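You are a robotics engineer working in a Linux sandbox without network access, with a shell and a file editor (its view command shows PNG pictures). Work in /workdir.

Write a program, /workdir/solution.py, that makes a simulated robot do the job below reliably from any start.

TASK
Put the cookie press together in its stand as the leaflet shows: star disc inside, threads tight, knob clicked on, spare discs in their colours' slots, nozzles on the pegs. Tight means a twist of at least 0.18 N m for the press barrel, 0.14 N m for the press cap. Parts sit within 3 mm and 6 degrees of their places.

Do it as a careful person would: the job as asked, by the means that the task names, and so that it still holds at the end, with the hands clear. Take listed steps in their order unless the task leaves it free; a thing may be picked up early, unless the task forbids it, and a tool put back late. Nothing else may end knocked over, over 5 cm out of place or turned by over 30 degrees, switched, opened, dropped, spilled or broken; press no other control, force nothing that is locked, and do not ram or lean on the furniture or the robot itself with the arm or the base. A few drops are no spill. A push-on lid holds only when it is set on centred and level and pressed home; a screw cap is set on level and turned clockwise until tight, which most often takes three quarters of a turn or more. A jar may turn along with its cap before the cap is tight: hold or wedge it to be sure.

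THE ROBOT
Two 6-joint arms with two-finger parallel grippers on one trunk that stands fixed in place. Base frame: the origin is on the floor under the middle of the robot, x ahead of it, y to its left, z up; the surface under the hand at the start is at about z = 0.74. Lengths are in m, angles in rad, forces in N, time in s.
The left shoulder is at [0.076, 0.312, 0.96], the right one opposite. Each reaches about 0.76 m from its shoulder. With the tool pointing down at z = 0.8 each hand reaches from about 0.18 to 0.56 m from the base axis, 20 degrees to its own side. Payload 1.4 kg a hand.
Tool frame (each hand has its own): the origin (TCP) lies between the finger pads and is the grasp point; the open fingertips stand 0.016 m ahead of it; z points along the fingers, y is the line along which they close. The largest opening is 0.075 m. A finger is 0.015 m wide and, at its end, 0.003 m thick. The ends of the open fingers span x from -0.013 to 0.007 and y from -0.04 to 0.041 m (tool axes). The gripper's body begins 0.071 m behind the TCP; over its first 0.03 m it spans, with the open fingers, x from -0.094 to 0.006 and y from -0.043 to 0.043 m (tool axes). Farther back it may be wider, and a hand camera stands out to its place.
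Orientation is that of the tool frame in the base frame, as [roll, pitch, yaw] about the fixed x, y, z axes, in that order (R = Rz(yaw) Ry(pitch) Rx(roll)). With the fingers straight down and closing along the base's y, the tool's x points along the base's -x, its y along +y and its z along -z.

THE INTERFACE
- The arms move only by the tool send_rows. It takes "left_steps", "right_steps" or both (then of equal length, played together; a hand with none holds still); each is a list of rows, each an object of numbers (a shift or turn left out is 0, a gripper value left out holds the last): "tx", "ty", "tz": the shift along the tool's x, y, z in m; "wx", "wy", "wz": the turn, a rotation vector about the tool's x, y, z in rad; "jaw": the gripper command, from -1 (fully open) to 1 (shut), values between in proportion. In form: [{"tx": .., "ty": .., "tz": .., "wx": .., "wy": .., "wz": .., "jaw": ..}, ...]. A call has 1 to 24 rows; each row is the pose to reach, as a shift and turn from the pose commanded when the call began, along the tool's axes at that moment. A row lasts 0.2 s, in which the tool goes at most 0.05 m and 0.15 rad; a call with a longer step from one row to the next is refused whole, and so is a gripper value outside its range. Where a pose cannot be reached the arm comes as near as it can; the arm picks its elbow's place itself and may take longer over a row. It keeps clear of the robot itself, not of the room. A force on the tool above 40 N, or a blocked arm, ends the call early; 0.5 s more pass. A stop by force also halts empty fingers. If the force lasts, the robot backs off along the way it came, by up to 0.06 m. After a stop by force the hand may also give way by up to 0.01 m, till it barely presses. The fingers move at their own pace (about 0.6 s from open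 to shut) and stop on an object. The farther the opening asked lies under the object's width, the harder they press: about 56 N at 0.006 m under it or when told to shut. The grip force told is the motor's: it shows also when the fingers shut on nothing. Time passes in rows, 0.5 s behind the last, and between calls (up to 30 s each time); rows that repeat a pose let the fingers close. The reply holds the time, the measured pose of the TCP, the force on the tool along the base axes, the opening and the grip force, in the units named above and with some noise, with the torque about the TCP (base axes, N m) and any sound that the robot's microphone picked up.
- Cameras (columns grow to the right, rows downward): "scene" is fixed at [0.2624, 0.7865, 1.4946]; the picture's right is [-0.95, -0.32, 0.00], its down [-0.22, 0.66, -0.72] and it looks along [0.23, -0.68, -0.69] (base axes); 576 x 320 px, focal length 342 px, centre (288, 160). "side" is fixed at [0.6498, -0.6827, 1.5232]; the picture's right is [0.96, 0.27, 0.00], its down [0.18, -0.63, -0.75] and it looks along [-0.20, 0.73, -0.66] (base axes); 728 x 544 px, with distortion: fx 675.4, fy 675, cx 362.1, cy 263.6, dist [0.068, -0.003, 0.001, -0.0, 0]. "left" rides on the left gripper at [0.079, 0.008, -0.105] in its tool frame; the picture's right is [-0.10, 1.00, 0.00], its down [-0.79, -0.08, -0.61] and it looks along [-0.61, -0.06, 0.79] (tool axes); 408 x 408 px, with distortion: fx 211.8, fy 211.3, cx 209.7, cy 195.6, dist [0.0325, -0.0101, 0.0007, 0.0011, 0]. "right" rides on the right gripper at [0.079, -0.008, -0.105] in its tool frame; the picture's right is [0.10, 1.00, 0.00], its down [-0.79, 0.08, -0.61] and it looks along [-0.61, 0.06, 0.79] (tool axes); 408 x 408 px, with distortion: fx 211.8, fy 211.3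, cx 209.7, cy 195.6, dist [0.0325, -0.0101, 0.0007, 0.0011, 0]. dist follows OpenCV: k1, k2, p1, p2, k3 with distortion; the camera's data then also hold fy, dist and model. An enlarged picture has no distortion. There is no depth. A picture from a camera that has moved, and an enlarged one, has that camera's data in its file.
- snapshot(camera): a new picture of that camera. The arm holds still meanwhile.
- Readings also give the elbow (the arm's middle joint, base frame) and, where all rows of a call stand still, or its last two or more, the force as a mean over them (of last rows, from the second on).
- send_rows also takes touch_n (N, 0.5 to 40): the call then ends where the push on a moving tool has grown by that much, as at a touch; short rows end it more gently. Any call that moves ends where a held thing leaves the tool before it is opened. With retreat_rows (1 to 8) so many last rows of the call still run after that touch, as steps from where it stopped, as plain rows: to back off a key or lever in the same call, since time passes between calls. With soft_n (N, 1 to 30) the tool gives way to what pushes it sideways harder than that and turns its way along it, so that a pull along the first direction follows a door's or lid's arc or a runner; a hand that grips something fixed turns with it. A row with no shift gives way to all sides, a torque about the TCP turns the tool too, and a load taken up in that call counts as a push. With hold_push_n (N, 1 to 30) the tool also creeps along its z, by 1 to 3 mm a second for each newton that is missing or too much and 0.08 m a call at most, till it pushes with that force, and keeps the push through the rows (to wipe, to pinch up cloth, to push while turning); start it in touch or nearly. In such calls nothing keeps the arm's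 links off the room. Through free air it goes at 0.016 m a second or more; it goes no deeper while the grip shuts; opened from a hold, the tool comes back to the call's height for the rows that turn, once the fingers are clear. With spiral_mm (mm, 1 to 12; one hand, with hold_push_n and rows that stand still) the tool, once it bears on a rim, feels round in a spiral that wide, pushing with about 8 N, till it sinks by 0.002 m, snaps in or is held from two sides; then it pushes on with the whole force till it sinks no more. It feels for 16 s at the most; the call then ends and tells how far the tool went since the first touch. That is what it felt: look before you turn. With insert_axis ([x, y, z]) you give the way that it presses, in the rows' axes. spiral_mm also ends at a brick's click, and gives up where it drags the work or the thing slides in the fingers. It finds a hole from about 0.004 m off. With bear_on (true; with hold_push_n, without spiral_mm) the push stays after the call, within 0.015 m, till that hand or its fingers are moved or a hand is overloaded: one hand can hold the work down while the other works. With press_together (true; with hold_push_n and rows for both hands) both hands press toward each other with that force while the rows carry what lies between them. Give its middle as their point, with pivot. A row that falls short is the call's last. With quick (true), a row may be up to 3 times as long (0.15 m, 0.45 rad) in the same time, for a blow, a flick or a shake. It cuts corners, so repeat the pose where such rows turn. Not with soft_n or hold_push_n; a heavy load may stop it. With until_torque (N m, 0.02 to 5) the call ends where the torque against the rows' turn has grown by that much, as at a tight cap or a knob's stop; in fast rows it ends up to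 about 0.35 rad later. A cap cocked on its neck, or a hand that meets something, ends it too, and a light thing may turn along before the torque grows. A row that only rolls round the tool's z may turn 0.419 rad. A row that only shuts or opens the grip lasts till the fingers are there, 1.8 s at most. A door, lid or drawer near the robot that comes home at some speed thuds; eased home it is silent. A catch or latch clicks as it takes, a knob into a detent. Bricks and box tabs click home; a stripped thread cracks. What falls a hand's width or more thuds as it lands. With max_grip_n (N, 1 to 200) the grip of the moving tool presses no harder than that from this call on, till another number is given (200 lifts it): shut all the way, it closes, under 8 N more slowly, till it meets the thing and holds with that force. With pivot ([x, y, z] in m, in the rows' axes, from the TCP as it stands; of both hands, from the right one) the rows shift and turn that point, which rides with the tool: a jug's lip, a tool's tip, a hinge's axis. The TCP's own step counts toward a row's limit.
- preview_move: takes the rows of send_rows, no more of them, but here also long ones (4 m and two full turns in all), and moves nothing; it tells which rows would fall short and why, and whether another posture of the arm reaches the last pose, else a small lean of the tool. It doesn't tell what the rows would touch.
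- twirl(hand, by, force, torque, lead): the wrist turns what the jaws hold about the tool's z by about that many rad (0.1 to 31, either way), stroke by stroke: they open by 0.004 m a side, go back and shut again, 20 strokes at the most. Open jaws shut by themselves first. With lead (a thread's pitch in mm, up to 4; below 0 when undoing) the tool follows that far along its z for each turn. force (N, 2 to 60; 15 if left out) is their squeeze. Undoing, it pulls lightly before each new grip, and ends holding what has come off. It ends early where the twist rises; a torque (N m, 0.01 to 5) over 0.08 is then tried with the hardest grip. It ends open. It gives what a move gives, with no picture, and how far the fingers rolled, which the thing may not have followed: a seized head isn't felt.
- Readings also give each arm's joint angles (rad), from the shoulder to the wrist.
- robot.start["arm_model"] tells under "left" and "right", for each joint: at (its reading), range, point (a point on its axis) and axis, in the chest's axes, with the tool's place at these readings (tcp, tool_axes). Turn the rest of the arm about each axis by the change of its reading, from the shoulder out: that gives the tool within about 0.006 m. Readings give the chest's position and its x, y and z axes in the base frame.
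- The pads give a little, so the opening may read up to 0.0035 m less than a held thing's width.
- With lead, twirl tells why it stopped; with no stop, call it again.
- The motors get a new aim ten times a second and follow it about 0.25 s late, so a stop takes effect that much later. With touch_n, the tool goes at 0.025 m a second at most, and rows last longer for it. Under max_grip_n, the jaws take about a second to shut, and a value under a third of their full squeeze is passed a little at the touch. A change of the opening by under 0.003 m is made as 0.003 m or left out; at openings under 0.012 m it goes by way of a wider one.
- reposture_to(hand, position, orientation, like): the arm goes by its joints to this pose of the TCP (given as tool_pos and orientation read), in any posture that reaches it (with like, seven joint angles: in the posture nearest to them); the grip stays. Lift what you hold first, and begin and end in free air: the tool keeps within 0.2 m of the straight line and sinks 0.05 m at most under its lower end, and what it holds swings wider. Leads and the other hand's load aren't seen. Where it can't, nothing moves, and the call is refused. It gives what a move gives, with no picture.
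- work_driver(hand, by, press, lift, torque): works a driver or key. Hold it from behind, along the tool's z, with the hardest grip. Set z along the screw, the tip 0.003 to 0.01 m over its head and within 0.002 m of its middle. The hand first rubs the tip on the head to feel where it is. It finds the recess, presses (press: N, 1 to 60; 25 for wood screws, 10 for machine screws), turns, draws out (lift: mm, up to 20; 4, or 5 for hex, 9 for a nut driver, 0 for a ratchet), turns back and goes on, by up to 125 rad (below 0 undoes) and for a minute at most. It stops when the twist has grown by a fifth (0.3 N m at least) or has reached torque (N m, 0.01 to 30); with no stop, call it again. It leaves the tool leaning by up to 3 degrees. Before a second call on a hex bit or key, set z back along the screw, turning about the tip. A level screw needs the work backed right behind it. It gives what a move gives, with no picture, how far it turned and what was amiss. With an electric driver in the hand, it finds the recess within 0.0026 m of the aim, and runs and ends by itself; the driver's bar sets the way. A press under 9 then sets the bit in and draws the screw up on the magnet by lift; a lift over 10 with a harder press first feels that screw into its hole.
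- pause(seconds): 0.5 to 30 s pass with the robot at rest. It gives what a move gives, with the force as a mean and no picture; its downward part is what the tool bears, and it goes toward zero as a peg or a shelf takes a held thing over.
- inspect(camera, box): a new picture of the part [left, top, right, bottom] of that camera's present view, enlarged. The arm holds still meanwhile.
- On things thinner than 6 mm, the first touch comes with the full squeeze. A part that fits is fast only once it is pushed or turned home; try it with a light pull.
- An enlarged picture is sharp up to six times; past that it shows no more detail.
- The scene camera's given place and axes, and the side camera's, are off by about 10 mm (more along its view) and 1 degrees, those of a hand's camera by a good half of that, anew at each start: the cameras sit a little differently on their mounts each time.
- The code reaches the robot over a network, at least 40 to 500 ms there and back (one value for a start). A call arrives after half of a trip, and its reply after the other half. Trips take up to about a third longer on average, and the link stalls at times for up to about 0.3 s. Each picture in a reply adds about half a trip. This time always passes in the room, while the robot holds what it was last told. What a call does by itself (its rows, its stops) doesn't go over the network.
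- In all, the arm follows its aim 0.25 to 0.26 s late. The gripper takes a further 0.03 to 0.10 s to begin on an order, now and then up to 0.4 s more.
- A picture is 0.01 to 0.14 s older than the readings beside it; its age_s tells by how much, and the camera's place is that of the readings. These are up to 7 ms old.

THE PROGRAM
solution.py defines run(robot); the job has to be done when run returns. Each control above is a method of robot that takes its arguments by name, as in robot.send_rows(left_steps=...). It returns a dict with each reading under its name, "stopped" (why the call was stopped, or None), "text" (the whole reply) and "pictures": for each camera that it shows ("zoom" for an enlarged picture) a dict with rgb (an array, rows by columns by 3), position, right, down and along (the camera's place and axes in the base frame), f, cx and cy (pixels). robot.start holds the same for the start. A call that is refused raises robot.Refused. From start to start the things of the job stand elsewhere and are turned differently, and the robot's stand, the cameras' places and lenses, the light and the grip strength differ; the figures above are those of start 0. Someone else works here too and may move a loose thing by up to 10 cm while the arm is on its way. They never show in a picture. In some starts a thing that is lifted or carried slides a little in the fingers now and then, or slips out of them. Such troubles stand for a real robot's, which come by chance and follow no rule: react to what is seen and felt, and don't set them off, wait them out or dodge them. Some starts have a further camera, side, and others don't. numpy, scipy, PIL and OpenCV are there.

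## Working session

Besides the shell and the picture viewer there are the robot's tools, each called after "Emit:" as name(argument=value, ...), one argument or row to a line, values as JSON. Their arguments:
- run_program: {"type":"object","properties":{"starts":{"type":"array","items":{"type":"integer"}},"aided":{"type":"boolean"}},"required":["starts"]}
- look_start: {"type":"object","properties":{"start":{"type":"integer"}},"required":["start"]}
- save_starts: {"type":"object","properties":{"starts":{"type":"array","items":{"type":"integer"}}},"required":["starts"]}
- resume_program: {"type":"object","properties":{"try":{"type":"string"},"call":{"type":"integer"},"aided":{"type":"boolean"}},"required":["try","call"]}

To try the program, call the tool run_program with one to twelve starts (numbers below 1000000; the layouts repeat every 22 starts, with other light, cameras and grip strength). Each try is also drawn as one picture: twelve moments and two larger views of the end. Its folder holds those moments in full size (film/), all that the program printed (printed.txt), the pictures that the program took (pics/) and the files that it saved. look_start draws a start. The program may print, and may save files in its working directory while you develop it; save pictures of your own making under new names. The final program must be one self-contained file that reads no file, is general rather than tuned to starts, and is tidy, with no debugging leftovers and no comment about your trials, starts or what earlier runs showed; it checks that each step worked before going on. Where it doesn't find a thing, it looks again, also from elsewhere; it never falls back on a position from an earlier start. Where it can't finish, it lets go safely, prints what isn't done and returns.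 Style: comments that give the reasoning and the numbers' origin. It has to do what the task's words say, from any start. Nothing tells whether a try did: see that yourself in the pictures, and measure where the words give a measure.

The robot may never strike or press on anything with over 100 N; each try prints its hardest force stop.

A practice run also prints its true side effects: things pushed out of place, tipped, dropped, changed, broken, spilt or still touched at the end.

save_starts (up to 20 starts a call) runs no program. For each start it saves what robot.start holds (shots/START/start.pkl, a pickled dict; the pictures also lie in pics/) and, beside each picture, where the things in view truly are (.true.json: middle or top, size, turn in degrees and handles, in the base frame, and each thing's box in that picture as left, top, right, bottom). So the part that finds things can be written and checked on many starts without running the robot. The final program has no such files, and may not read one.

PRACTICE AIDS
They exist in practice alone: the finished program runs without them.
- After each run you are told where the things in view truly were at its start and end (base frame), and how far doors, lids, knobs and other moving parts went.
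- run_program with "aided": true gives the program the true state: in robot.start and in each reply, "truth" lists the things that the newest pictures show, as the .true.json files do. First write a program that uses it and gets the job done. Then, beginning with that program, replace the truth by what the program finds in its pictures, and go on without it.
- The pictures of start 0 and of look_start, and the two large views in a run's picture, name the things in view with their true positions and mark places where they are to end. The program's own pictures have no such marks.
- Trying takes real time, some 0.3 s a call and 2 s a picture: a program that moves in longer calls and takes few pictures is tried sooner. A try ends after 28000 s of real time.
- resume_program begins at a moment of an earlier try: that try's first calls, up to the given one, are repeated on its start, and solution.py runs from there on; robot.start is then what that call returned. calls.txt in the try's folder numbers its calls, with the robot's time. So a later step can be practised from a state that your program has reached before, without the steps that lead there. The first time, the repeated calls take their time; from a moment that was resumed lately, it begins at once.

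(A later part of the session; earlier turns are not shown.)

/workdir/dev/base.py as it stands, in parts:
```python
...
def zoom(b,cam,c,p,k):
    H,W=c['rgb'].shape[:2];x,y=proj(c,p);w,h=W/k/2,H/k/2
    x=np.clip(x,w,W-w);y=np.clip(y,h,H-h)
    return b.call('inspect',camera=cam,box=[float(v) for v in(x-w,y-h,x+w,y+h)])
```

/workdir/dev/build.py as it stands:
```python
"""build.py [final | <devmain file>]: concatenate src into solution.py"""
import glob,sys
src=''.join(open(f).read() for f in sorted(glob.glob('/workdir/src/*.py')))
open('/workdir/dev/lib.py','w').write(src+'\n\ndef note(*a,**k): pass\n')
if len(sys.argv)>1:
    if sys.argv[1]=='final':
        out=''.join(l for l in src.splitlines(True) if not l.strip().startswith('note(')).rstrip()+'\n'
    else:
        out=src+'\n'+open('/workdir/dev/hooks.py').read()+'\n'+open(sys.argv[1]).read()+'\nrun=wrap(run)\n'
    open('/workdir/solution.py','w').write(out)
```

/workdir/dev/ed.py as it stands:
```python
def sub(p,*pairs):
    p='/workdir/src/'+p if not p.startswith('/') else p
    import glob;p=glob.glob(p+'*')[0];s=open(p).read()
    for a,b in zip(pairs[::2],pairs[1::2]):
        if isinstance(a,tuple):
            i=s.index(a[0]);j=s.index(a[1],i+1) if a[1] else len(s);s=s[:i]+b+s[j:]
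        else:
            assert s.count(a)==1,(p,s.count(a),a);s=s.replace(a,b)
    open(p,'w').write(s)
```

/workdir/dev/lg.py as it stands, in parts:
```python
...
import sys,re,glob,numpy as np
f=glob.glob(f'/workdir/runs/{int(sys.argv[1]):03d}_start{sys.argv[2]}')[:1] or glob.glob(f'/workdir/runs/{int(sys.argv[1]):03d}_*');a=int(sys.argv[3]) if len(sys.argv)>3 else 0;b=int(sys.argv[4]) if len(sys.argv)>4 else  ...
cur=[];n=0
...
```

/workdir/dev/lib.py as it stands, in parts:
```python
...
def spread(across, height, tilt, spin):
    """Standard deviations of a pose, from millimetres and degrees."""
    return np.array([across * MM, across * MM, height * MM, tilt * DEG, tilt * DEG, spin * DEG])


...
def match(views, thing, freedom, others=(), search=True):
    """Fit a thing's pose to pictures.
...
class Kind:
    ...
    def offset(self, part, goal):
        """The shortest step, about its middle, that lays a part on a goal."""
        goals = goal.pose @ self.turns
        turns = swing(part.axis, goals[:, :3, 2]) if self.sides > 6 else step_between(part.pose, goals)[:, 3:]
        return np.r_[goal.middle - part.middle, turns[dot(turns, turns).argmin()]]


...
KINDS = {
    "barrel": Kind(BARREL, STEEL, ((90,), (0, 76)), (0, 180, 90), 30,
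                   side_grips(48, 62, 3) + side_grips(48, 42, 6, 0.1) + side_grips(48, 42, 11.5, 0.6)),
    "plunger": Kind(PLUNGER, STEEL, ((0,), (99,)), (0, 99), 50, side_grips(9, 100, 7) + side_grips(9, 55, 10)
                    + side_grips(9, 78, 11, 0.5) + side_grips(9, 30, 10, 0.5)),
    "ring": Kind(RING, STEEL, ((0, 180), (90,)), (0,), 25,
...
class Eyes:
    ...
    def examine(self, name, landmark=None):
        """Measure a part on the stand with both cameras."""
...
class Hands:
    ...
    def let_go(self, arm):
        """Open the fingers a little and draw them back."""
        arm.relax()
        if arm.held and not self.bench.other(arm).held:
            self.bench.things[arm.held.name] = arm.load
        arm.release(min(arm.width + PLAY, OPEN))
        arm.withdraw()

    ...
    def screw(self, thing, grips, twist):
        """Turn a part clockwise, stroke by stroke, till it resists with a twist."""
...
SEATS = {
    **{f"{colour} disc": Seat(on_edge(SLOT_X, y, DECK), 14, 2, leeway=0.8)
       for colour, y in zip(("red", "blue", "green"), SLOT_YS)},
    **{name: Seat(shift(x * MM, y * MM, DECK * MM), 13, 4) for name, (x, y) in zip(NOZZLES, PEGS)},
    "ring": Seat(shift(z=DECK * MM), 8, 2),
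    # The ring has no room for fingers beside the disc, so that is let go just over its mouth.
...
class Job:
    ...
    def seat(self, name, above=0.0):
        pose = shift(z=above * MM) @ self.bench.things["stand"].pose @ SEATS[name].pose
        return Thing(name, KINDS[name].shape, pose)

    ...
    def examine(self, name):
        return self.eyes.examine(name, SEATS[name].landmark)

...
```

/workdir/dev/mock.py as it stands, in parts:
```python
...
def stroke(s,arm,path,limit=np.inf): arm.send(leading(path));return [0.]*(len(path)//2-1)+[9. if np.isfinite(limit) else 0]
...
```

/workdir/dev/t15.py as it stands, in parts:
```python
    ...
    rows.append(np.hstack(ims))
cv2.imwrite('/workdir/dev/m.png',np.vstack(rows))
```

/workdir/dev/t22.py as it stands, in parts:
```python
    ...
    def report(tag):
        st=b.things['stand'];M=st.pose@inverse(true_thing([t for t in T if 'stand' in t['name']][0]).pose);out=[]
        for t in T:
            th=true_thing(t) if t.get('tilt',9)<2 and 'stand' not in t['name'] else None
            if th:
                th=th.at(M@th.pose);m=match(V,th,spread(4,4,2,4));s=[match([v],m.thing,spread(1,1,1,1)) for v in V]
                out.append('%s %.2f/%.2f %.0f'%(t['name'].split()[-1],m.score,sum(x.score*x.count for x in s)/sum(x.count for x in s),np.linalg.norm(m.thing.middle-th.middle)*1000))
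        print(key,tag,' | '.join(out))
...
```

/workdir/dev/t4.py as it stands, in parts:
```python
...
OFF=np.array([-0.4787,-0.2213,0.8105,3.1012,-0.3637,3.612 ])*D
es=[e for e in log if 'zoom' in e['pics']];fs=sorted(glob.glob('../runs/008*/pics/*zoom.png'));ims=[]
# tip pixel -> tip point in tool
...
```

Emit:
run_program(
  starts=[132,133,134,135,136,137,138,139],
)

```text
start 132: the program ran to its end; ended at 1791 s after 1418 calls; force stops 0; side effects: none; picture: runs/046_start132/film.png
truly, at the start (base frame, m): cookie press stand middle [0.466, 0.108, 0.756], turned 25.0 degrees; six-sided press ring middle [0.439, 0.327, 0.76], turned -178.0 degrees; star disc middle [0.485, -0.21, 0.761], turned 106.0 degrees; heart disc middle [0.535, -0.21, 0.773], turned 86.0 degrees; flower disc middle [0.615, -0.216, 0.773], turned 86.0 degrees; bar disc middle [0.575, -0.213, 0.773], turned 86.0 degrees; press plunger middle [0.606, -0.061, 0.806], turned 175.0 degrees; icing nozzle middle [0.444, 0.449, 0.771], turned 94.0 degrees; icing nozzle middle [0.534, 0.353, 0.771], turned -140.0 degrees; icing nozzle middle [0.495, 0.415, 0.771], turned -91.0 degrees; press barrel middle [0.568, 0.48, 0.774], turned -144.0 degrees; press cap middle [0.622, 0.327, 0.758], turned 102.0 degrees; press knob middle [0.467, -0.107, 0.763], turned 100.0 degrees; plain drying board middle [0.518, 0.378, 0.745], turned -86.0 degrees; striped tea towel middle [0.57, -0.38, 0.763], its own corners [[0.57, -0.412, 0.741], [0.68, -0.32, 0.749], [0.567, -0.325, 0.779], [0.414, -0.469, 0.741]], 21% lying open
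truly, at the end (base frame, m): cookie press stand middle [0.466, 0.109, 0.756], turned 25.0 degrees; six-sided press ring middle [0.466, 0.109, 0.768], turned 142.0 degrees; star disc middle [0.464, 0.109, 0.762], turned 51.0 degrees; heart disc middle [0.531, 0.175, 0.782], turned -155.0 degrees; flower disc middle [0.547, 0.146, 0.781], turned -155.0 degrees; bar disc middle [0.558, 0.116, 0.782], turned -155.0 degrees; press plunger middle [0.465, 0.109, 0.819], turned -166.0 degrees; icing nozzle middle [0.377, 0.097, 0.779], turned 33.0 degrees; icing nozzle middle [0.42, 0.062, 0.779], turned -170.0 degrees; icing nozzle middle [0.38, 0.043, 0.779], turned -130.0 degrees; press barrel middle [0.466, 0.109, 0.805], turned 110.0 degrees; press cap middle [0.466, 0.109, 0.844], turned 49.0 degrees; press knob middle [0.465, 0.109, 0.877], turned 119.0 degrees; plain drying board middle [0.518, 0.378, 0.745], turned -86.0 degrees; striped tea towel middle [0.57, -0.38, 0.763], its own corners [[0.57, -0.412, 0.741], [0.68, -0.32, 0.749], [0.567, -0.325, 0.779], [0.414, -0.469, 0.741]], 21% lying open
Setback: the left arm was stopped: out of reach
The cookie press is put together.

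start 133: the program ran to its end; ended at 2189 s after 1591 calls; force stops 0; side effects: none; picture: runs/046_start133/film.png
truly, at the start (base frame, m): cookie press stand middle [0.589, 0.056, 0.756], turned -94.0 degrees; six-sided press ring middle [0.472, 0.266, 0.76], turned 60.0 degrees; star disc middle [0.476, -0.267, 0.761], turned 114.0 degrees; heart disc middle [0.526, -0.261, 0.773], turned 94.0 degrees; flower disc middle [0.605, -0.256, 0.773], turned 94.0 degrees; bar disc middle [0.565, -0.259, 0.773], turned 94.0 degrees; press plunger middle [0.564, -0.158, 0.806], turned -54.0 degrees; icing nozzle middle [0.471, 0.402, 0.771], turned -25.0 degrees; icing nozzle middle [0.462, 0.343, 0.771], turned 160.0 degrees; icing nozzle middle [0.53, 0.394, 0.771], turned 49.0 degrees; press barrel middle [0.601, 0.378, 0.774], turned 36.0 degrees; press cap middle [0.568, 0.278, 0.758], turned 75.0 degrees; press knob middle [0.449, -0.131, 0.763], turned 9.0 degrees; striped tea towel middle [0.57, -0.43, 0.763], its own corners [[0.57, -0.462, 0.741], [0.68, -0.37, 0.749], [0.567, -0.375, 0.779], [0.414, -0.519, 0.741]], 21% lying open; plain drying board middle [0.54, 0.357, 0.745], turned -85.0 degrees; slotted drying board middle [0.542, -0.205, 0.752], turned -86.0 degrees
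truly, at the end (base frame, m): cookie press stand middle [0.587, 0.056, 0.756], turned -95.0 degrees; six-sided press ring middle [0.587, 0.056, 0.768], turned 22.0 degrees; star disc middle [0.586, 0.056, 0.762], turned 174.0 degrees; heart disc middle [0.612, -0.035, 0.782], turned 85.0 degrees; flower disc middle [0.579, -0.033, 0.782], turned 84.0 degrees; bar disc middle [0.547, -0.03, 0.782], turned -95.0 degrees; press plunger middle [0.587, 0.057, 0.819], turned -42.0 degrees; icing nozzle middle [0.572, 0.163, 0.779], turned -54.0 degrees; icing nozzle middle [0.567, 0.118, 0.779], turned 141.0 degrees; icing nozzle middle [0.62, 0.138, 0.779], turned 57.0 degrees; press barrel middle [0.587, 0.056, 0.805], turned 144.0 degrees; press cap middle [0.587, 0.056, 0.844], turned -3.0 degrees; press knob middle [0.587, 0.057, 0.877], turned 30.0 degrees; striped tea towel middle [0.57, -0.43, 0.763], its own corners [[0.57, -0.462, 0.741], [0.68, -0.37, 0.749], [0.567, -0.375, 0.779], [0.414, -0.519, 0.741]], 21% lying open; plain drying board middle [0.54, 0.357, 0.745], turned -85.0 degrees
Setback: the green disc does not sit right
Setback: the left arm was stopped: stopped in row 6 (left hand): the held thing left the tool; the commanded pose is now the measured one
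The cookie press is put together.

start 134: the program ran to its end; ended at 1312 s after 1270 calls; force stops 0; side effects: none; picture: runs/046_start134/film.png
truly, at the start (base frame, m): cookie press stand middle [0.438, 0.05, 0.756], turned 15.0 degrees; six-sided press ring middle [0.473, 0.302, 0.76], turned 96.0 degrees; star disc middle [0.451, -0.26, 0.761], turned 102.0 degrees; heart disc middle [0.501, -0.263, 0.773], turned 82.0 degrees; flower disc middle [0.58, -0.274, 0.773], turned 82.0 degrees; bar disc middle [0.541, -0.269, 0.773], turned 82.0 degrees; press plunger middle [0.624, -0.146, 0.806], turned 73.0 degrees; icing nozzle middle [0.48, 0.369, 0.771], turned -22.0 degrees; icing nozzle middle [0.58, 0.341, 0.771], turned 66.0 degrees; icing nozzle middle [0.525, 0.404, 0.771], turned 84.0 degrees; press barrel middle [0.622, 0.409, 0.774], turned 163.0 degrees; press cap middle [0.583, 0.272, 0.758], turned -86.0 degrees; press knob middle [0.614, -0.302, 0.763], turned 90.0 degrees; plain drying board middle [0.537, 0.353, 0.745], turned -96.0 degrees; striped tea towel middle [0.57, -0.43, 0.763], its own corners [[0.57, -0.462, 0.741], [0.68, -0.37, 0.749], [0.567, -0.375, 0.779], [0.414, -0.519, 0.741]], 21% lying open
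truly, at the end (base frame, m): cookie press stand middle [0.438, 0.05, 0.756], turned 15.0 degrees; six-sided press ring middle [0.438, 0.05, 0.768], turned 71.0 degrees; star disc middle [0.438, 0.049, 0.762], turned 159.0 degrees; heart disc middle [0.515, 0.104, 0.782], turned 15.0 degrees; flower disc middle [0.523, 0.073, 0.782], turned -165.0 degrees; bar disc middle [0.533, 0.042, 0.782], turned 15.0 degrees; press plunger middle [0.437, 0.05, 0.819], turned 98.0 degrees; icing nozzle middle [0.348, 0.053, 0.779], turned -142.0 degrees; icing nozzle middle [0.341, 0.001, 0.779], turned 26.0 degrees; icing nozzle middle [0.385, 0.013, 0.779], turned 4.0 degrees; press barrel middle [0.438, 0.05, 0.805], turned 70.0 degrees; press cap middle [0.438, 0.05, 0.844], turned -122.0 degrees; press knob middle [0.437, 0.05, 0.877], turned 129.0 degrees; plain drying board middle [0.537, 0.353, 0.745], turned -96.0 degrees; striped tea towel middle [0.57, -0.43, 0.763], its own corners [[0.57, -0.462, 0.741], [0.68, -0.37, 0.749], [0.567, -0.375, 0.779], [0.414, -0.519, 0.741]], 21% lying open; slotted drying board middle [0.527, -0.211, 0.752], turned -98.0 degrees
The cookie press is put together.

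start 135: the program ran to its end; ended at 1406 s after 1335 calls; force stops 0; side effects: none; picture: runs/046_start135/film.png
truly, at the start (base frame, m): cookie press stand middle [0.501, 0.12, 0.756], turned -27.0 degrees; six-sided press ring middle [0.478, 0.355, 0.76], turned -140.0 degrees; star disc middle [0.474, -0.235, 0.761], turned 114.0 degrees; heart disc middle [0.523, -0.229, 0.773], turned 94.0 degrees; flower disc middle [0.603, -0.224, 0.773], turned 94.0 degrees; bar disc middle [0.563, -0.226, 0.773], turned 94.0 degrees; press plunger middle [0.335, -0.087, 0.753], turned 106.0 degrees; icing nozzle middle [0.676, 0.383, 0.75], turned 128.0 degrees; icing nozzle middle [0.545, 0.451, 0.771], turned 3.0 degrees; icing nozzle middle [0.437, 0.441, 0.771], turned -34.0 degrees; press barrel middle [0.608, 0.451, 0.774], turned -130.0 degrees; press cap middle [0.576, 0.293, 0.756], turned -164.0 degrees; press knob middle [0.517, -0.11, 0.763], turned -125.0 degrees; plain drying board middle [0.509, 0.408, 0.745], turned -100.0 degrees; striped tea towel middle [0.57, -0.38, 0.763], its own corners [[0.57, -0.412, 0.741], [0.68, -0.32, 0.749], [0.567, -0.325, 0.779], [0.414, -0.469, 0.741]], 21% lying open; slotted drying board middle [0.54, -0.173, 0.752], turned -86.0 degrees
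truly, at the end (base frame, m): cookie press stand middle [0.501, 0.12, 0.756], turned -27.0 degrees; six-sided press ring middle [0.501, 0.12, 0.768], turned -151.0 degrees; star disc middle [0.5, 0.119, 0.762], turned 168.0 degrees; heart disc middle [0.593, 0.109, 0.782], turned 153.0 degrees; flower disc middle [0.578, 0.079, 0.781], turned 154.0 degrees; bar disc middle [0.564, 0.05, 0.782], turned 154.0 degrees; press plunger middle [0.501, 0.119, 0.819], turned 71.0 degrees; icing nozzle middle [0.436, 0.181, 0.779], turned -20.0 degrees; icing nozzle middle [0.395, 0.147, 0.779], turned -19.0 degrees; icing nozzle middle [0.435, 0.126, 0.779], turned -75.0 degrees; press barrel middle [0.501, 0.12, 0.805], turned -152.0 degrees; press cap middle [0.501, 0.12, 0.844], turned -150.0 degrees; press knob middle [0.502, 0.119, 0.877], turned -118.0 degrees; plain drying board middle [0.509, 0.408, 0.745], turned -100.0 degrees; striped tea towel middle [0.57, -0.38, 0.763], its own corners [[0.57, -0.412, 0.741], [0.68, -0.32, 0.749], [0.567, -0.325, 0.779], [0.414, -0.469, 0.741]], 21% lying open
The cookie press is put together.

start 136: the program ran to its end; ended at 1440 s after 1344 calls; force stops 0; side effects: none; picture: runs/046_start136/film.png
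truly, at the start (base frame, m): cookie press stand middle [0.456, 0.11, 0.756], turned -52.0 degrees; six-sided press ring middle [0.484, 0.331, 0.76], turned 102.0 degrees; star disc middle [0.426, -0.216, 0.761], turned 109.0 degrees; heart disc middle [0.476, -0.213, 0.773], turned 89.0 degrees; flower disc middle [0.556, -0.214, 0.773], turned 89.0 degrees; bar disc middle [0.516, -0.214, 0.773], turned 89.0 degrees; press plunger middle [0.579, -0.113, 0.806], turned 116.0 degrees; icing nozzle middle [0.544, 0.445, 0.771], turned 28.0 degrees; icing nozzle middle [0.514, 0.492, 0.771], turned -177.0 degrees; icing nozzle middle [0.369, 0.423, 0.75], turned 91.0 degrees; press barrel middle [0.624, 0.425, 0.774], turned -136.0 degrees; press cap middle [0.602, 0.312, 0.758], turned 53.0 degrees; press knob middle [0.48, -0.106, 0.763], turned -137.0 degrees; plain drying board middle [0.542, 0.388, 0.745], turned -90.0 degrees; striped tea towel middle [0.57, -0.38, 0.763], its own corners [[0.57, -0.412, 0.741], [0.68, -0.32, 0.749], [0.567, -0.325, 0.779], [0.414, -0.469, 0.741]], 21% lying open; slotted drying board middle [0.497, -0.158, 0.752], turned -91.0 degrees
truly, at the end (base frame, m): cookie press stand middle [0.456, 0.11, 0.756], turned -52.0 degrees; six-sided press ring middle [0.456, 0.11, 0.768], turned 65.0 degrees; star disc middle [0.456, 0.111, 0.762], turned -175.0 degrees; heart disc middle [0.535, 0.062, 0.781], turned -52.0 degrees; flower disc middle [0.51, 0.041, 0.782], turned 129.0 degrees; bar disc middle [0.484, 0.021, 0.782], turned 129.0 degrees; press plunger middle [0.456, 0.11, 0.819], turned 148.0 degrees; icing nozzle middle [0.371, 0.179, 0.779], turned -68.0 degrees; icing nozzle middle [0.399, 0.143, 0.779], turned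 96.0 degrees; icing nozzle middle [0.424, 0.193, 0.779], turned -98.0 degrees; press barrel middle [0.456, 0.11, 0.805], turned 52.0 degrees; press cap middle [0.456, 0.11, 0.844], turned -8.0 degrees; press knob middle [0.456, 0.11, 0.877], turned -114.0 degrees; plain drying board middle [0.542, 0.388, 0.745], turned -90.0 degrees; striped tea towel middle [0.57, -0.38, 0.763], its own corners [[0.57, -0.412, 0.741], [0.68, -0.32, 0.749], [0.567, -0.325, 0.779], [0.414, -0.469, 0.741]], 21% lying open
The cookie press is put together.

start 137: the program ran to its end; ended at 1998 s after 1386 calls; force stops 0; side effects: none; picture: runs/046_start137/film.png
truly, at the start (base frame, m): cookie press stand middle [0.48, -0.015, 0.756], turned -163.0 degrees; six-sided press ring middle [0.47, 0.237, 0.76], turned 102.0 degrees; star disc middle [0.413, -0.325, 0.761], turned 111.0 degrees; heart disc middle [0.463, -0.321, 0.773], turned 91.0 degrees; flower disc middle [0.543, -0.32, 0.773], turned 91.0 degrees; bar disc middle [0.503, -0.321, 0.773], turned 91.0 degrees; press plunger middle [0.449, -0.222, 0.806], turned -162.0 degrees; icing nozzle middle [0.487, 0.363, 0.771], turned -143.0 degrees; icing nozzle middle [0.449, 0.309, 0.771], turned -135.0 degrees; icing nozzle middle [0.657, 0.237, 0.75], turned -101.0 degrees; press barrel middle [0.604, 0.406, 0.773], turned 88.0 degrees; press cap middle [0.624, 0.326, 0.758], turned 13.0 degrees; press knob middle [0.586, -0.359, 0.763], turned 39.0 degrees; plain drying board middle [0.528, 0.295, 0.745], turned -90.0 degrees; striped tea towel middle [0.57, -0.48, 0.763], its own corners [[0.57, -0.512, 0.741], [0.68, -0.42, 0.749], [0.567, -0.425, 0.779], [0.414, -0.569, 0.741]],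 21% lying open; slotted drying board middle [0.482, -0.266, 0.752], turned -89.0 degrees
truly, at the end (base frame, m): cookie press stand middle [0.48, -0.015, 0.756], turned -163.0 degrees; six-sided press ring middle [0.48, -0.015, 0.768], turned 73.0 degrees; star disc middle [0.479, -0.015, 0.762], turned -38.0 degrees; heart disc middle [0.405, -0.071, 0.782], turned -163.0 degrees; flower disc middle [0.395, -0.04, 0.782], turned 17.0 degrees; bar disc middle [0.385, -0.008, 0.782], turned -163.0 degrees; press plunger middle [0.48, -0.015, 0.819], turned -131.0 degrees; icing nozzle middle [0.574, 0.037, 0.779], turned 166.0 degrees; icing nozzle middle [0.53, 0.025, 0.779], turned -138.0 degrees; icing nozzle middle [0.569, -0.016, 0.779], turned -132.0 degrees; press barrel middle [0.48, -0.015, 0.805], turned 138.0 degrees; press cap middle [0.48, -0.015, 0.844], turned 1.0 degrees; press knob middle [0.48, -0.015, 0.877], turned 81.0 degrees; slotted drying board middle [0.482, -0.266, 0.752], turned -89.0 degrees; striped tea towel middle [0.57, -0.48, 0.763], its own corners [[0.57, -0.512, 0.741], [0.68, -0.42, 0.749], [0.567, -0.425, 0.779], [0.414, -0.569, 0.741]], 21% lying open; plain drying board middle [0.528, 0.295, 0.745], turned -90.0 degrees
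The cookie press is put together.

start 138: the program ran to its end; ended at 1664 s after 1574 calls; force stops 0; side effects: none; picture: runs/046_start138/film.png
truly, at the start (base frame, m): cookie press stand middle [0.57, 0.171, 0.756], turned 104.0 degrees; six-sided press ring middle [0.448, 0.429, 0.76], turned 81.0 degrees; star disc middle [0.437, -0.19, 0.761], turned 117.0 degrees; heart disc middle [0.486, -0.181, 0.773], turned 97.0 degrees; flower disc middle [0.565, -0.171, 0.773], turned 97.0 degrees; bar disc middle [0.526, -0.176, 0.773], turned 97.0 degrees; press plunger middle [0.706, -0.165, 0.753], turned -88.0 degrees; icing nozzle middle [0.43, 0.496, 0.771], turned -162.0 degrees; icing nozzle middle [0.521, 0.551, 0.771], turned 43.0 degrees; icing nozzle middle [0.512, 0.503, 0.771], turned 89.0 degrees; press barrel middle [0.631, 0.517, 0.774], turned -156.0 degrees; press cap middle [0.552, 0.428, 0.758], turned -35.0 degrees; press knob middle [0.45, -0.098, 0.763], turned 52.0 degrees; striped tea towel middle [0.57, -0.33, 0.763], its own corners [[0.57, -0.362, 0.741], [0.68, -0.27, 0.749], [0.567, -0.275, 0.779], [0.414, -0.419, 0.741]], 21% lying open; plain drying board middle [0.529, 0.453, 0.745], turned -91.0 degrees
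truly, at the end (base frame, m): cookie press stand middle [0.57, 0.171, 0.756], turned 104.0 degrees; six-sided press ring middle [0.57, 0.171, 0.768], turned 161.0 degrees; star disc middle [0.57, 0.17, 0.762], turned 140.0 degrees; heart disc middle [0.517, 0.248, 0.782], turned 105.0 degrees; flower disc middle [0.547, 0.257, 0.782], turned 104.0 degrees; bar disc middle [0.58, 0.263, 0.782], turned -76.0 degrees; press plunger middle [0.57, 0.171, 0.819], turned -153.0 degrees; icing nozzle middle [0.607, 0.118, 0.779], turned 158.0 degrees; icing nozzle middle [0.62, 0.074, 0.779], turned -8.0 degrees; icing nozzle middle [0.565, 0.081, 0.779], turned 38.0 degrees; press barrel middle [0.57, 0.171, 0.805], turned -166.0 degrees; press cap middle [0.57, 0.171, 0.844], turned -71.0 degrees; press knob middle [0.571, 0.17, 0.877], turned 81.0 degrees; plain drying board middle [0.529, 0.453, 0.745], turned -91.0 degrees; striped tea towel middle [0.57, -0.33, 0.763], its own corners [[0.57, -0.362, 0.741], [0.68, -0.27, 0.749], [0.567, -0.275, 0.779], [0.414, -0.419, 0.741]], 21% lying open
Setback: the left arm was stopped: stopped in row 13 (left hand): the held thing left the tool; the commanded pose is now the measured one
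The cookie press is put together.

start 139: the program ran to its end; ended at 1398 s after 1290 calls; force stops 0; side effects: none; picture: runs/046_start139/film.png
truly, at the start (base frame, m): cookie press stand middle [0.519, 0.092, 0.756], turned 142.0 degrees; six-sided press ring middle [0.427, 0.298, 0.76], turned -156.0 degrees; star disc middle [0.475, -0.267, 0.761], turned 114.0 degrees; heart disc middle [0.525, -0.26, 0.773], turned 94.0 degrees; flower disc middle [0.604, -0.255, 0.773], turned 94.0 degrees; bar disc middle [0.564, -0.257, 0.773], turned 94.0 degrees; press plunger middle [0.634, -0.105, 0.806], turned 5.0 degrees; icing nozzle middle [0.439, 0.514, 0.75], turned 167.0 degrees; icing nozzle middle [0.427, 0.398, 0.771], turned 4.0 degrees; icing nozzle middle [0.527, 0.427, 0.771], turned 96.0 degrees; press barrel middle [0.613, 0.437, 0.774], turned -165.0 degrees; press cap middle [0.581, 0.316, 0.758], turned -41.0 degrees; press knob middle [0.429, -0.037, 0.753], turned 71.0 degrees; striped tea towel middle [0.57, -0.43, 0.763], its own corners [[0.57, -0.462, 0.741], [0.68, -0.37, 0.749], [0.567, -0.375, 0.779], [0.414, -0.519, 0.741]], 21% lying open; plain drying board middle [0.528, 0.345, 0.745], turned -90.0 degrees; slotted drying board middle [0.541, -0.204, 0.752], turned -86.0 degrees
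truly, at the end (base frame, m): cookie press stand middle [0.519, 0.092, 0.756], turned 142.0 degrees; six-sided press ring middle [0.519, 0.092, 0.768], turned 139.0 degrees; star disc middle [0.518, 0.092, 0.762], turned 116.0 degrees; heart disc middle [0.429, 0.12, 0.782], turned 143.0 degrees; flower disc middle [0.449, 0.147, 0.782], turned 144.0 degrees; bar disc middle [0.469, 0.172, 0.781], turned 143.0 degrees; press plunger middle [0.518, 0.092, 0.819], turned 29.0 degrees; icing nozzle middle [0.57, 0.02, 0.779], turned 99.0 degrees; icing nozzle middle [0.58, 0.074, 0.779], turned -89.0 degrees; icing nozzle middle [0.616, 0.047, 0.779], turned 78.0 degrees; press barrel middle [0.519, 0.092, 0.805], turned 120.0 degrees; press cap middle [0.519, 0.092, 0.844], turned -77.0 degrees; press knob middle [0.518, 0.092, 0.877], turned -136.0 degrees; plain drying board middle [0.528, 0.345, 0.745], turned -90.0 degrees; striped tea towel middle [0.57, -0.43, 0.763], its own corners [[0.57, -0.462, 0.741], [0.68, -0.37, 0.749], [0.567, -0.375, 0.779], [0.414, -0.519, 0.741]], 21% lying open
The cookie press is put together.
```

```bash
cd /workdir; ls runs/046_start133 runs/046_start133/film; ls runs/046_start133/pics | wc -l; ls runs/046_start133/pics | tail -4; tail -n 60 runs/046_start133/calls.txt | cut -c1-200 | head -8; grep -c . runs/046_start133/calls.txt; grep -i "snap\|left the\|thud" runs/046_start13[38]/calls.txt | cut -c1-220; df -h /workdir | tail -1
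```

```text
runs/046_start133:
calls.txt
film
film.png
pics
printed.txt
solution.py

runs/046_start133/film:
00_0s.png
01_61s.png
02_127s.png
03_180s.png
04_318s.png
05_488s.png
06_766s.png
07_998s.png
08_1228s.png
09_1435s.png
10_1788s.png
11_2189s.png
1056
979_zoom.json
979_zoom.png
996_zoom.json
996_zoom.png
1531 2131.7 s send_rows
1532 2132.9 s reposture_to
1533 2134.3 s send_rows
1534 2136.8 s send_rows
1535 2137.2 s inspect
1536 2137.8 s inspect
1537 2138.5 s inspect
1538 2139.2 s inspect
1590
/dev/vda        252G   16G   66G  20% /
```

```bash
cd /workdir && cat > dev/tw.py <<'E'
import sys,glob,re,numpy as np
for d in sorted(sum((glob.glob(f'/workdir/runs/{int(a):03d}_*') for a in sys.argv[1:]),[])):
    out=[];S=[]
    for l in open(d+'/log.txt'):
        m=re.match(r'\[.*?\] (free|stroke) \[(.*?)\]',l)
        if m:
            v=np.array(m[2].split(),float)/10
            if m[1]=='free': F=v;S=[]
            else: S.append(v)
        if 'SCREWED' in l: out.append(f"{l.split()[3]} n{len(S)} free {np.median(F):.2f}..{F.max():.2f} last {S[-2][-1]-np.median(F):.2f},{S[-1][-1]-np.median(F):.2f}")
    print(d[-3:],' | '.join(out))
E
python3 dev/tw.py 45; cat > dev/endpics.py <<'E'
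"""endpics.py RUN: the press in the last close-ups of each try"""
import sys,glob,json,cv2,numpy as np,os
ims=[]
for d in sorted(glob.glob(f'/workdir/runs/{int(sys.argv[1]):03d}_*')):
    fs=sorted(glob.glob(d+'/pics/*zoom.png'),key=lambda f:int(os.path.basename(f).split('_')[0]))
    for k in map(int,sys.argv[2:]):
        im=cv2.resize(cv2.imread(fs[-k]),(370,370),interpolation=cv2.INTER_AREA);cv2.putText(im,d.split('start')[1],(5,25),0,.8,(0,0,255),2);ims.append(im)
ims+=[ims[0]*0]*(-len(ims)%4)
cv2.imwrite('/workdir/dev/m.png',np.vstack([np.hstack(ims[i:i+4]) for i in range(0,len(ims),4)]))
E
ls runs/046_start134/pics/*.png | sed 's/.*\///; s/_.*//' | sort -n | tail -55 | tr '\n' ' '; python3 dev/endpics.py 46 48 50
```

```text
123 barrel n8 free 0.02..0.10 last 0.40,0.48 | cap n8 free 0.04..0.08 last 0.25,0.67
125 barrel n8 free 0.04..0.08 last 0.72,0.40 | cap n8 free 0.05..0.09 last 0.25,0.57
126 barrel n8 free 0.06..0.09 last 0.57,0.47 | cap n8 free 0.06..0.07 last 0.44,0.39
127 barrel n8 free 0.04..0.09 last 0.57,0.55 | cap n8 free 0.03..0.08 last 0.25,0.40
128 barrel n8 free 0.03..0.06 last 0.62,0.37 | cap n8 free 0.04..0.07 last 0.24,0.41
129 barrel n8 free 0.05..0.08 last 0.72,0.41 | cap n8 free 0.04..0.07 last 0.27,0.32
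130 barrel n8 free 0.03..0.10 last 0.28,0.55 | cap n8 free 0.03..0.05 last 0.50,0.75
131 barrel n8 free 0.04..0.07 last 0.34,0.51 | cap n8 free 0.04..0.07 last 0.29,0.27
1245 1248 1249 1250 1251 1270 1271 1272 1273 1274 1275 1276 1277 1278 1279 1280 1281 1282 1283 1284 1285 1286 1287 1291 1292 1293 1294 1295 1296 1297 1298 1300 1301 1302 1303 1304 1305 1306 1307 1309 1310 1311 1312 1313 1314 1315 1316 1318 1319 1320 1321 1322 1323 1324 1325 
```

View /workdir/dev/m.png

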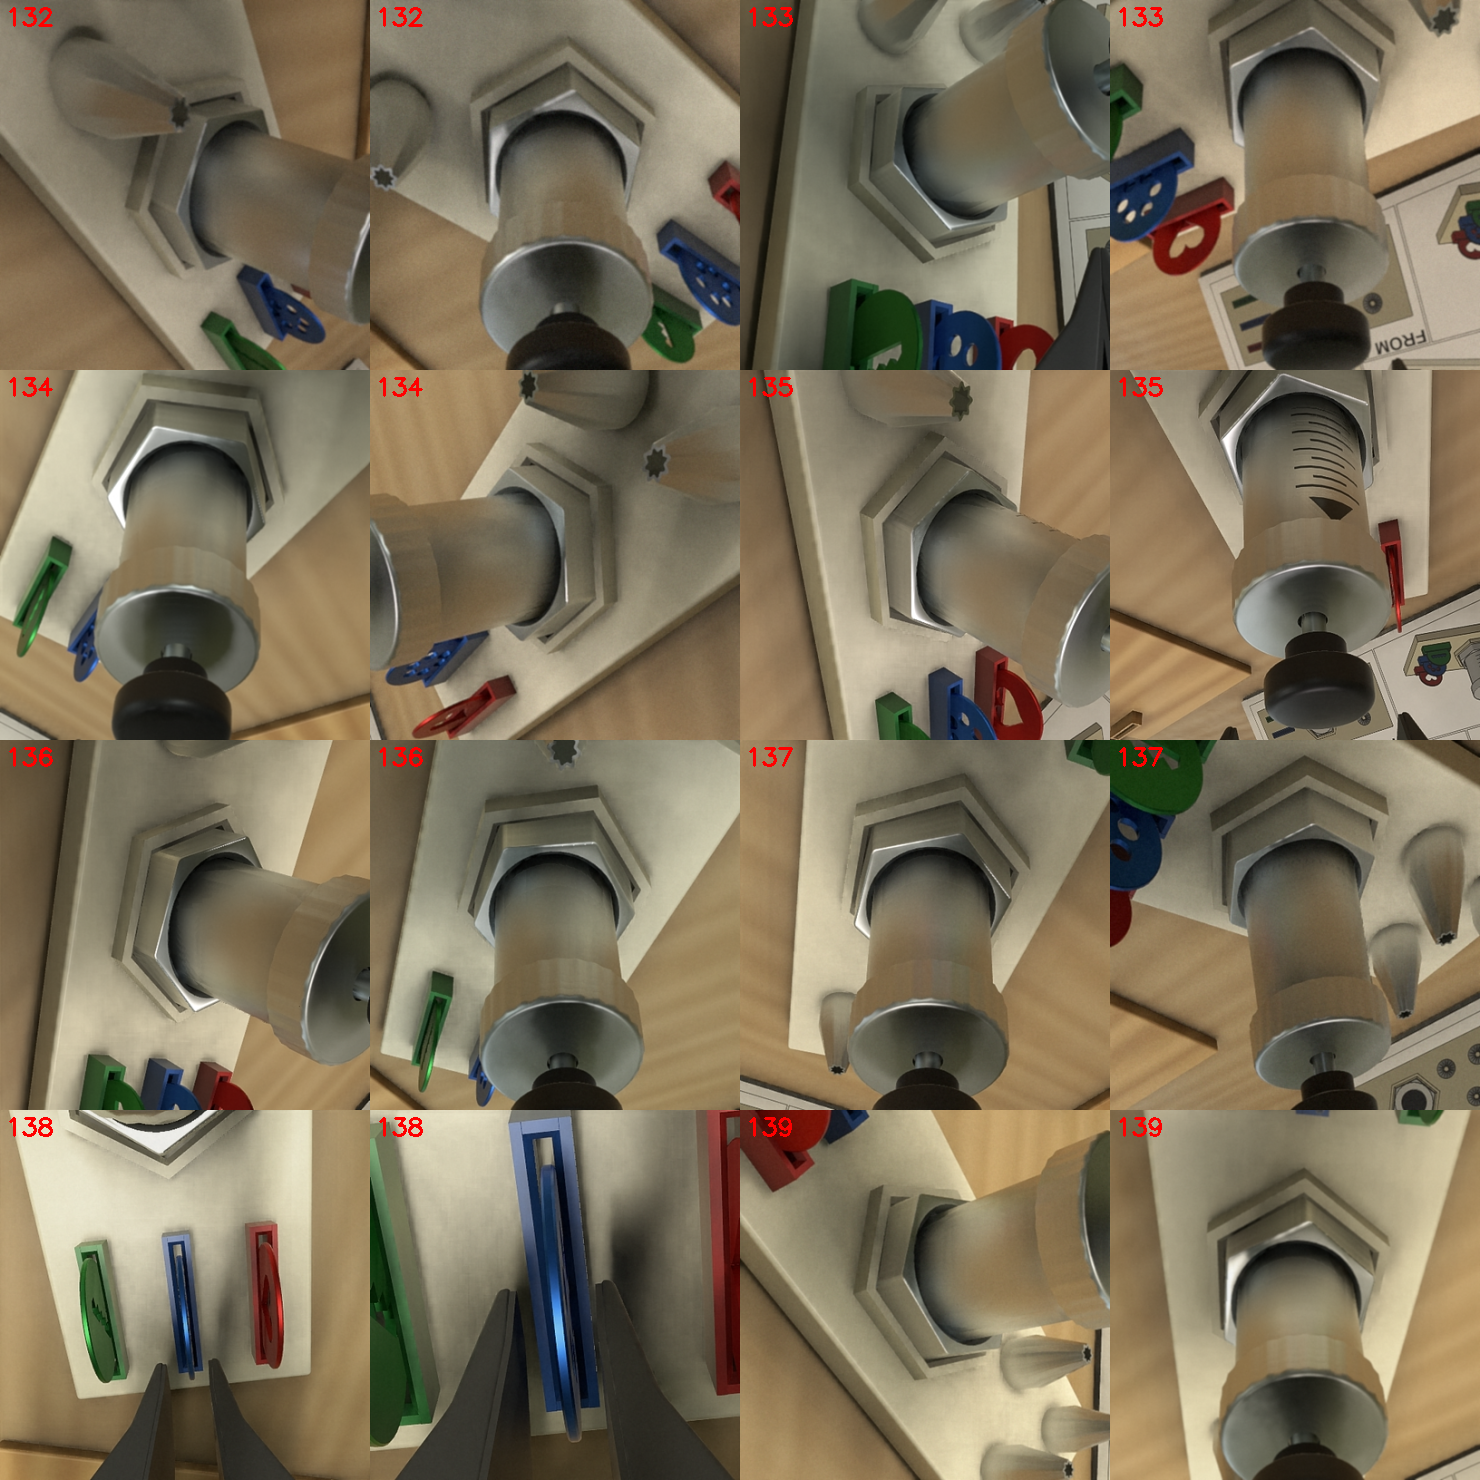

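```bash
cd /workdir/dev && cat > e19.py <<'E'
from ed import sub
sub('70', 'till it resists with a twist."""', 'till it resists with a twist. Returns the twist reached."""',
'limit, resisted = None, False', 'limit, resisted = None, 0.0',
'''                twists = self.stroke(arm, path)
                limit = np.median(twists) + twist + 0.1
''', '''                twists = self.stroke(arm, path)
                friction = np.median(twists)
                limit = friction + twist + 0.1
''', '''                    return self.let_go(arm)
                resisted = twists[-1] > limit
''', '''                    self.let_go(arm)
                    return max(resisted, twists[-1]) - friction
                resisted = twists[-1] if twists[-1] > limit else 0.0
''')
sub('80', '''        self.arrow = 0  # how clearly the barrel's arrow was read
''', '''        self.arrow = 0  # how clearly the barrel's arrow was read
        self.report = {}  # the last measurements of what the task gives a measure for
''', '''    def sits(self, name, across''', '''    def offset(self, name):
        """How far a part is from its seat, in millimetres and degrees."""
        return KINDS[name].offset(self.seat(name), self.bench.things[name]) / spread(1, 1, 1, 1)

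    def sits(self, name, across''',
'''        step = KINDS[name].offset(self.seat(name), self.bench.things[name]) / spread(1, 1, 1, 1)
''', '''        step = self.offset(name)
''', '''        return self.eyes.examine(name, SEATS[name].landmark)
''', '''        thing = self.eyes.examine(name, SEATS[name].landmark)
        distance, angle = np.linalg.norm(self.offset(name).reshape(2, 3), axis=1)
        self.report[name] = f"{distance:.1f} mm {angle:.0f} deg"
        return thing
''', '''            self.hands.screw(self.seat(name, seat.sink / 2), seat.wrench, seat.twist)
''', '''            twist = self.hands.screw(self.seat(name, seat.sink / 2), seat.wrench, seat.twist)
            self.report[f"{name}'s twist"] = f"{twist:.2f} N m"
''', '''        missing = [name for name in SEATS if name not in self.done]
''', '''        print("As last measured:", ", ".join(f"{name} {measure}" for name, measure in self.report.items()))
        missing = [name for name in SEATS if name not in self.done]
''', '''                self.done.remove(name)
                self.setbacks[name] += 1

''', '''                print(f"Setback: the {name} has shifted")
                self.done.remove(name)
                self.setbacks[name] += 1

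''')
E
python3 e19.py && OPENBLAS_NUM_THREADS=1 python3 mock.py 0 | cut -c1-600; cd .. && python3 dev/build.py dev/m0.py && python3 - <<'E'
import glob,re
for d in sorted(glob.glob('/workdir/runs/04[345]_*')):
    S={}
    for l in open(d+'/log.txt'):
        m=re.match(r'\[(\d+) \d+s\] arrow (\S+) (\S+)',l)
        if m:
            a,b=float(m[2]),float(m[3]);S.setdefault(m[1],[]).append(round(a-b,2) if max(a,b)>.55 else 0)
    v=list(S.values())[-1];print(d[-3:],[x for x in v if x],end=' ')
E
```

```text
0 23s ok | blue disc 3.0 R47/-67 L2/180 | POOR cap w S - ex | POOR cap w S - ex
110 [-0.61] 111 [] 112 [0.49, 0.51] 113 [-0.61, -0.48] 114 [0.59] 115 [0.59, 0.53] 116 [0.55, 0.51] 117 [0.51] 111 [] 118 [0.53] 119 [-0.41] 120 [-0.44] 121 [0.45] 122 [-0.46] 123 [-0.54, -0.43] 124 [0.57, 0.33] 123 [0.56, 0.42] 125 [-0.45, -0.53] 126 [0.33] 127 [0.41] 128 [0.56, 0.5] 129 [-0.37, -0.6] 130 [0.62] 131 [-0.61] 
```

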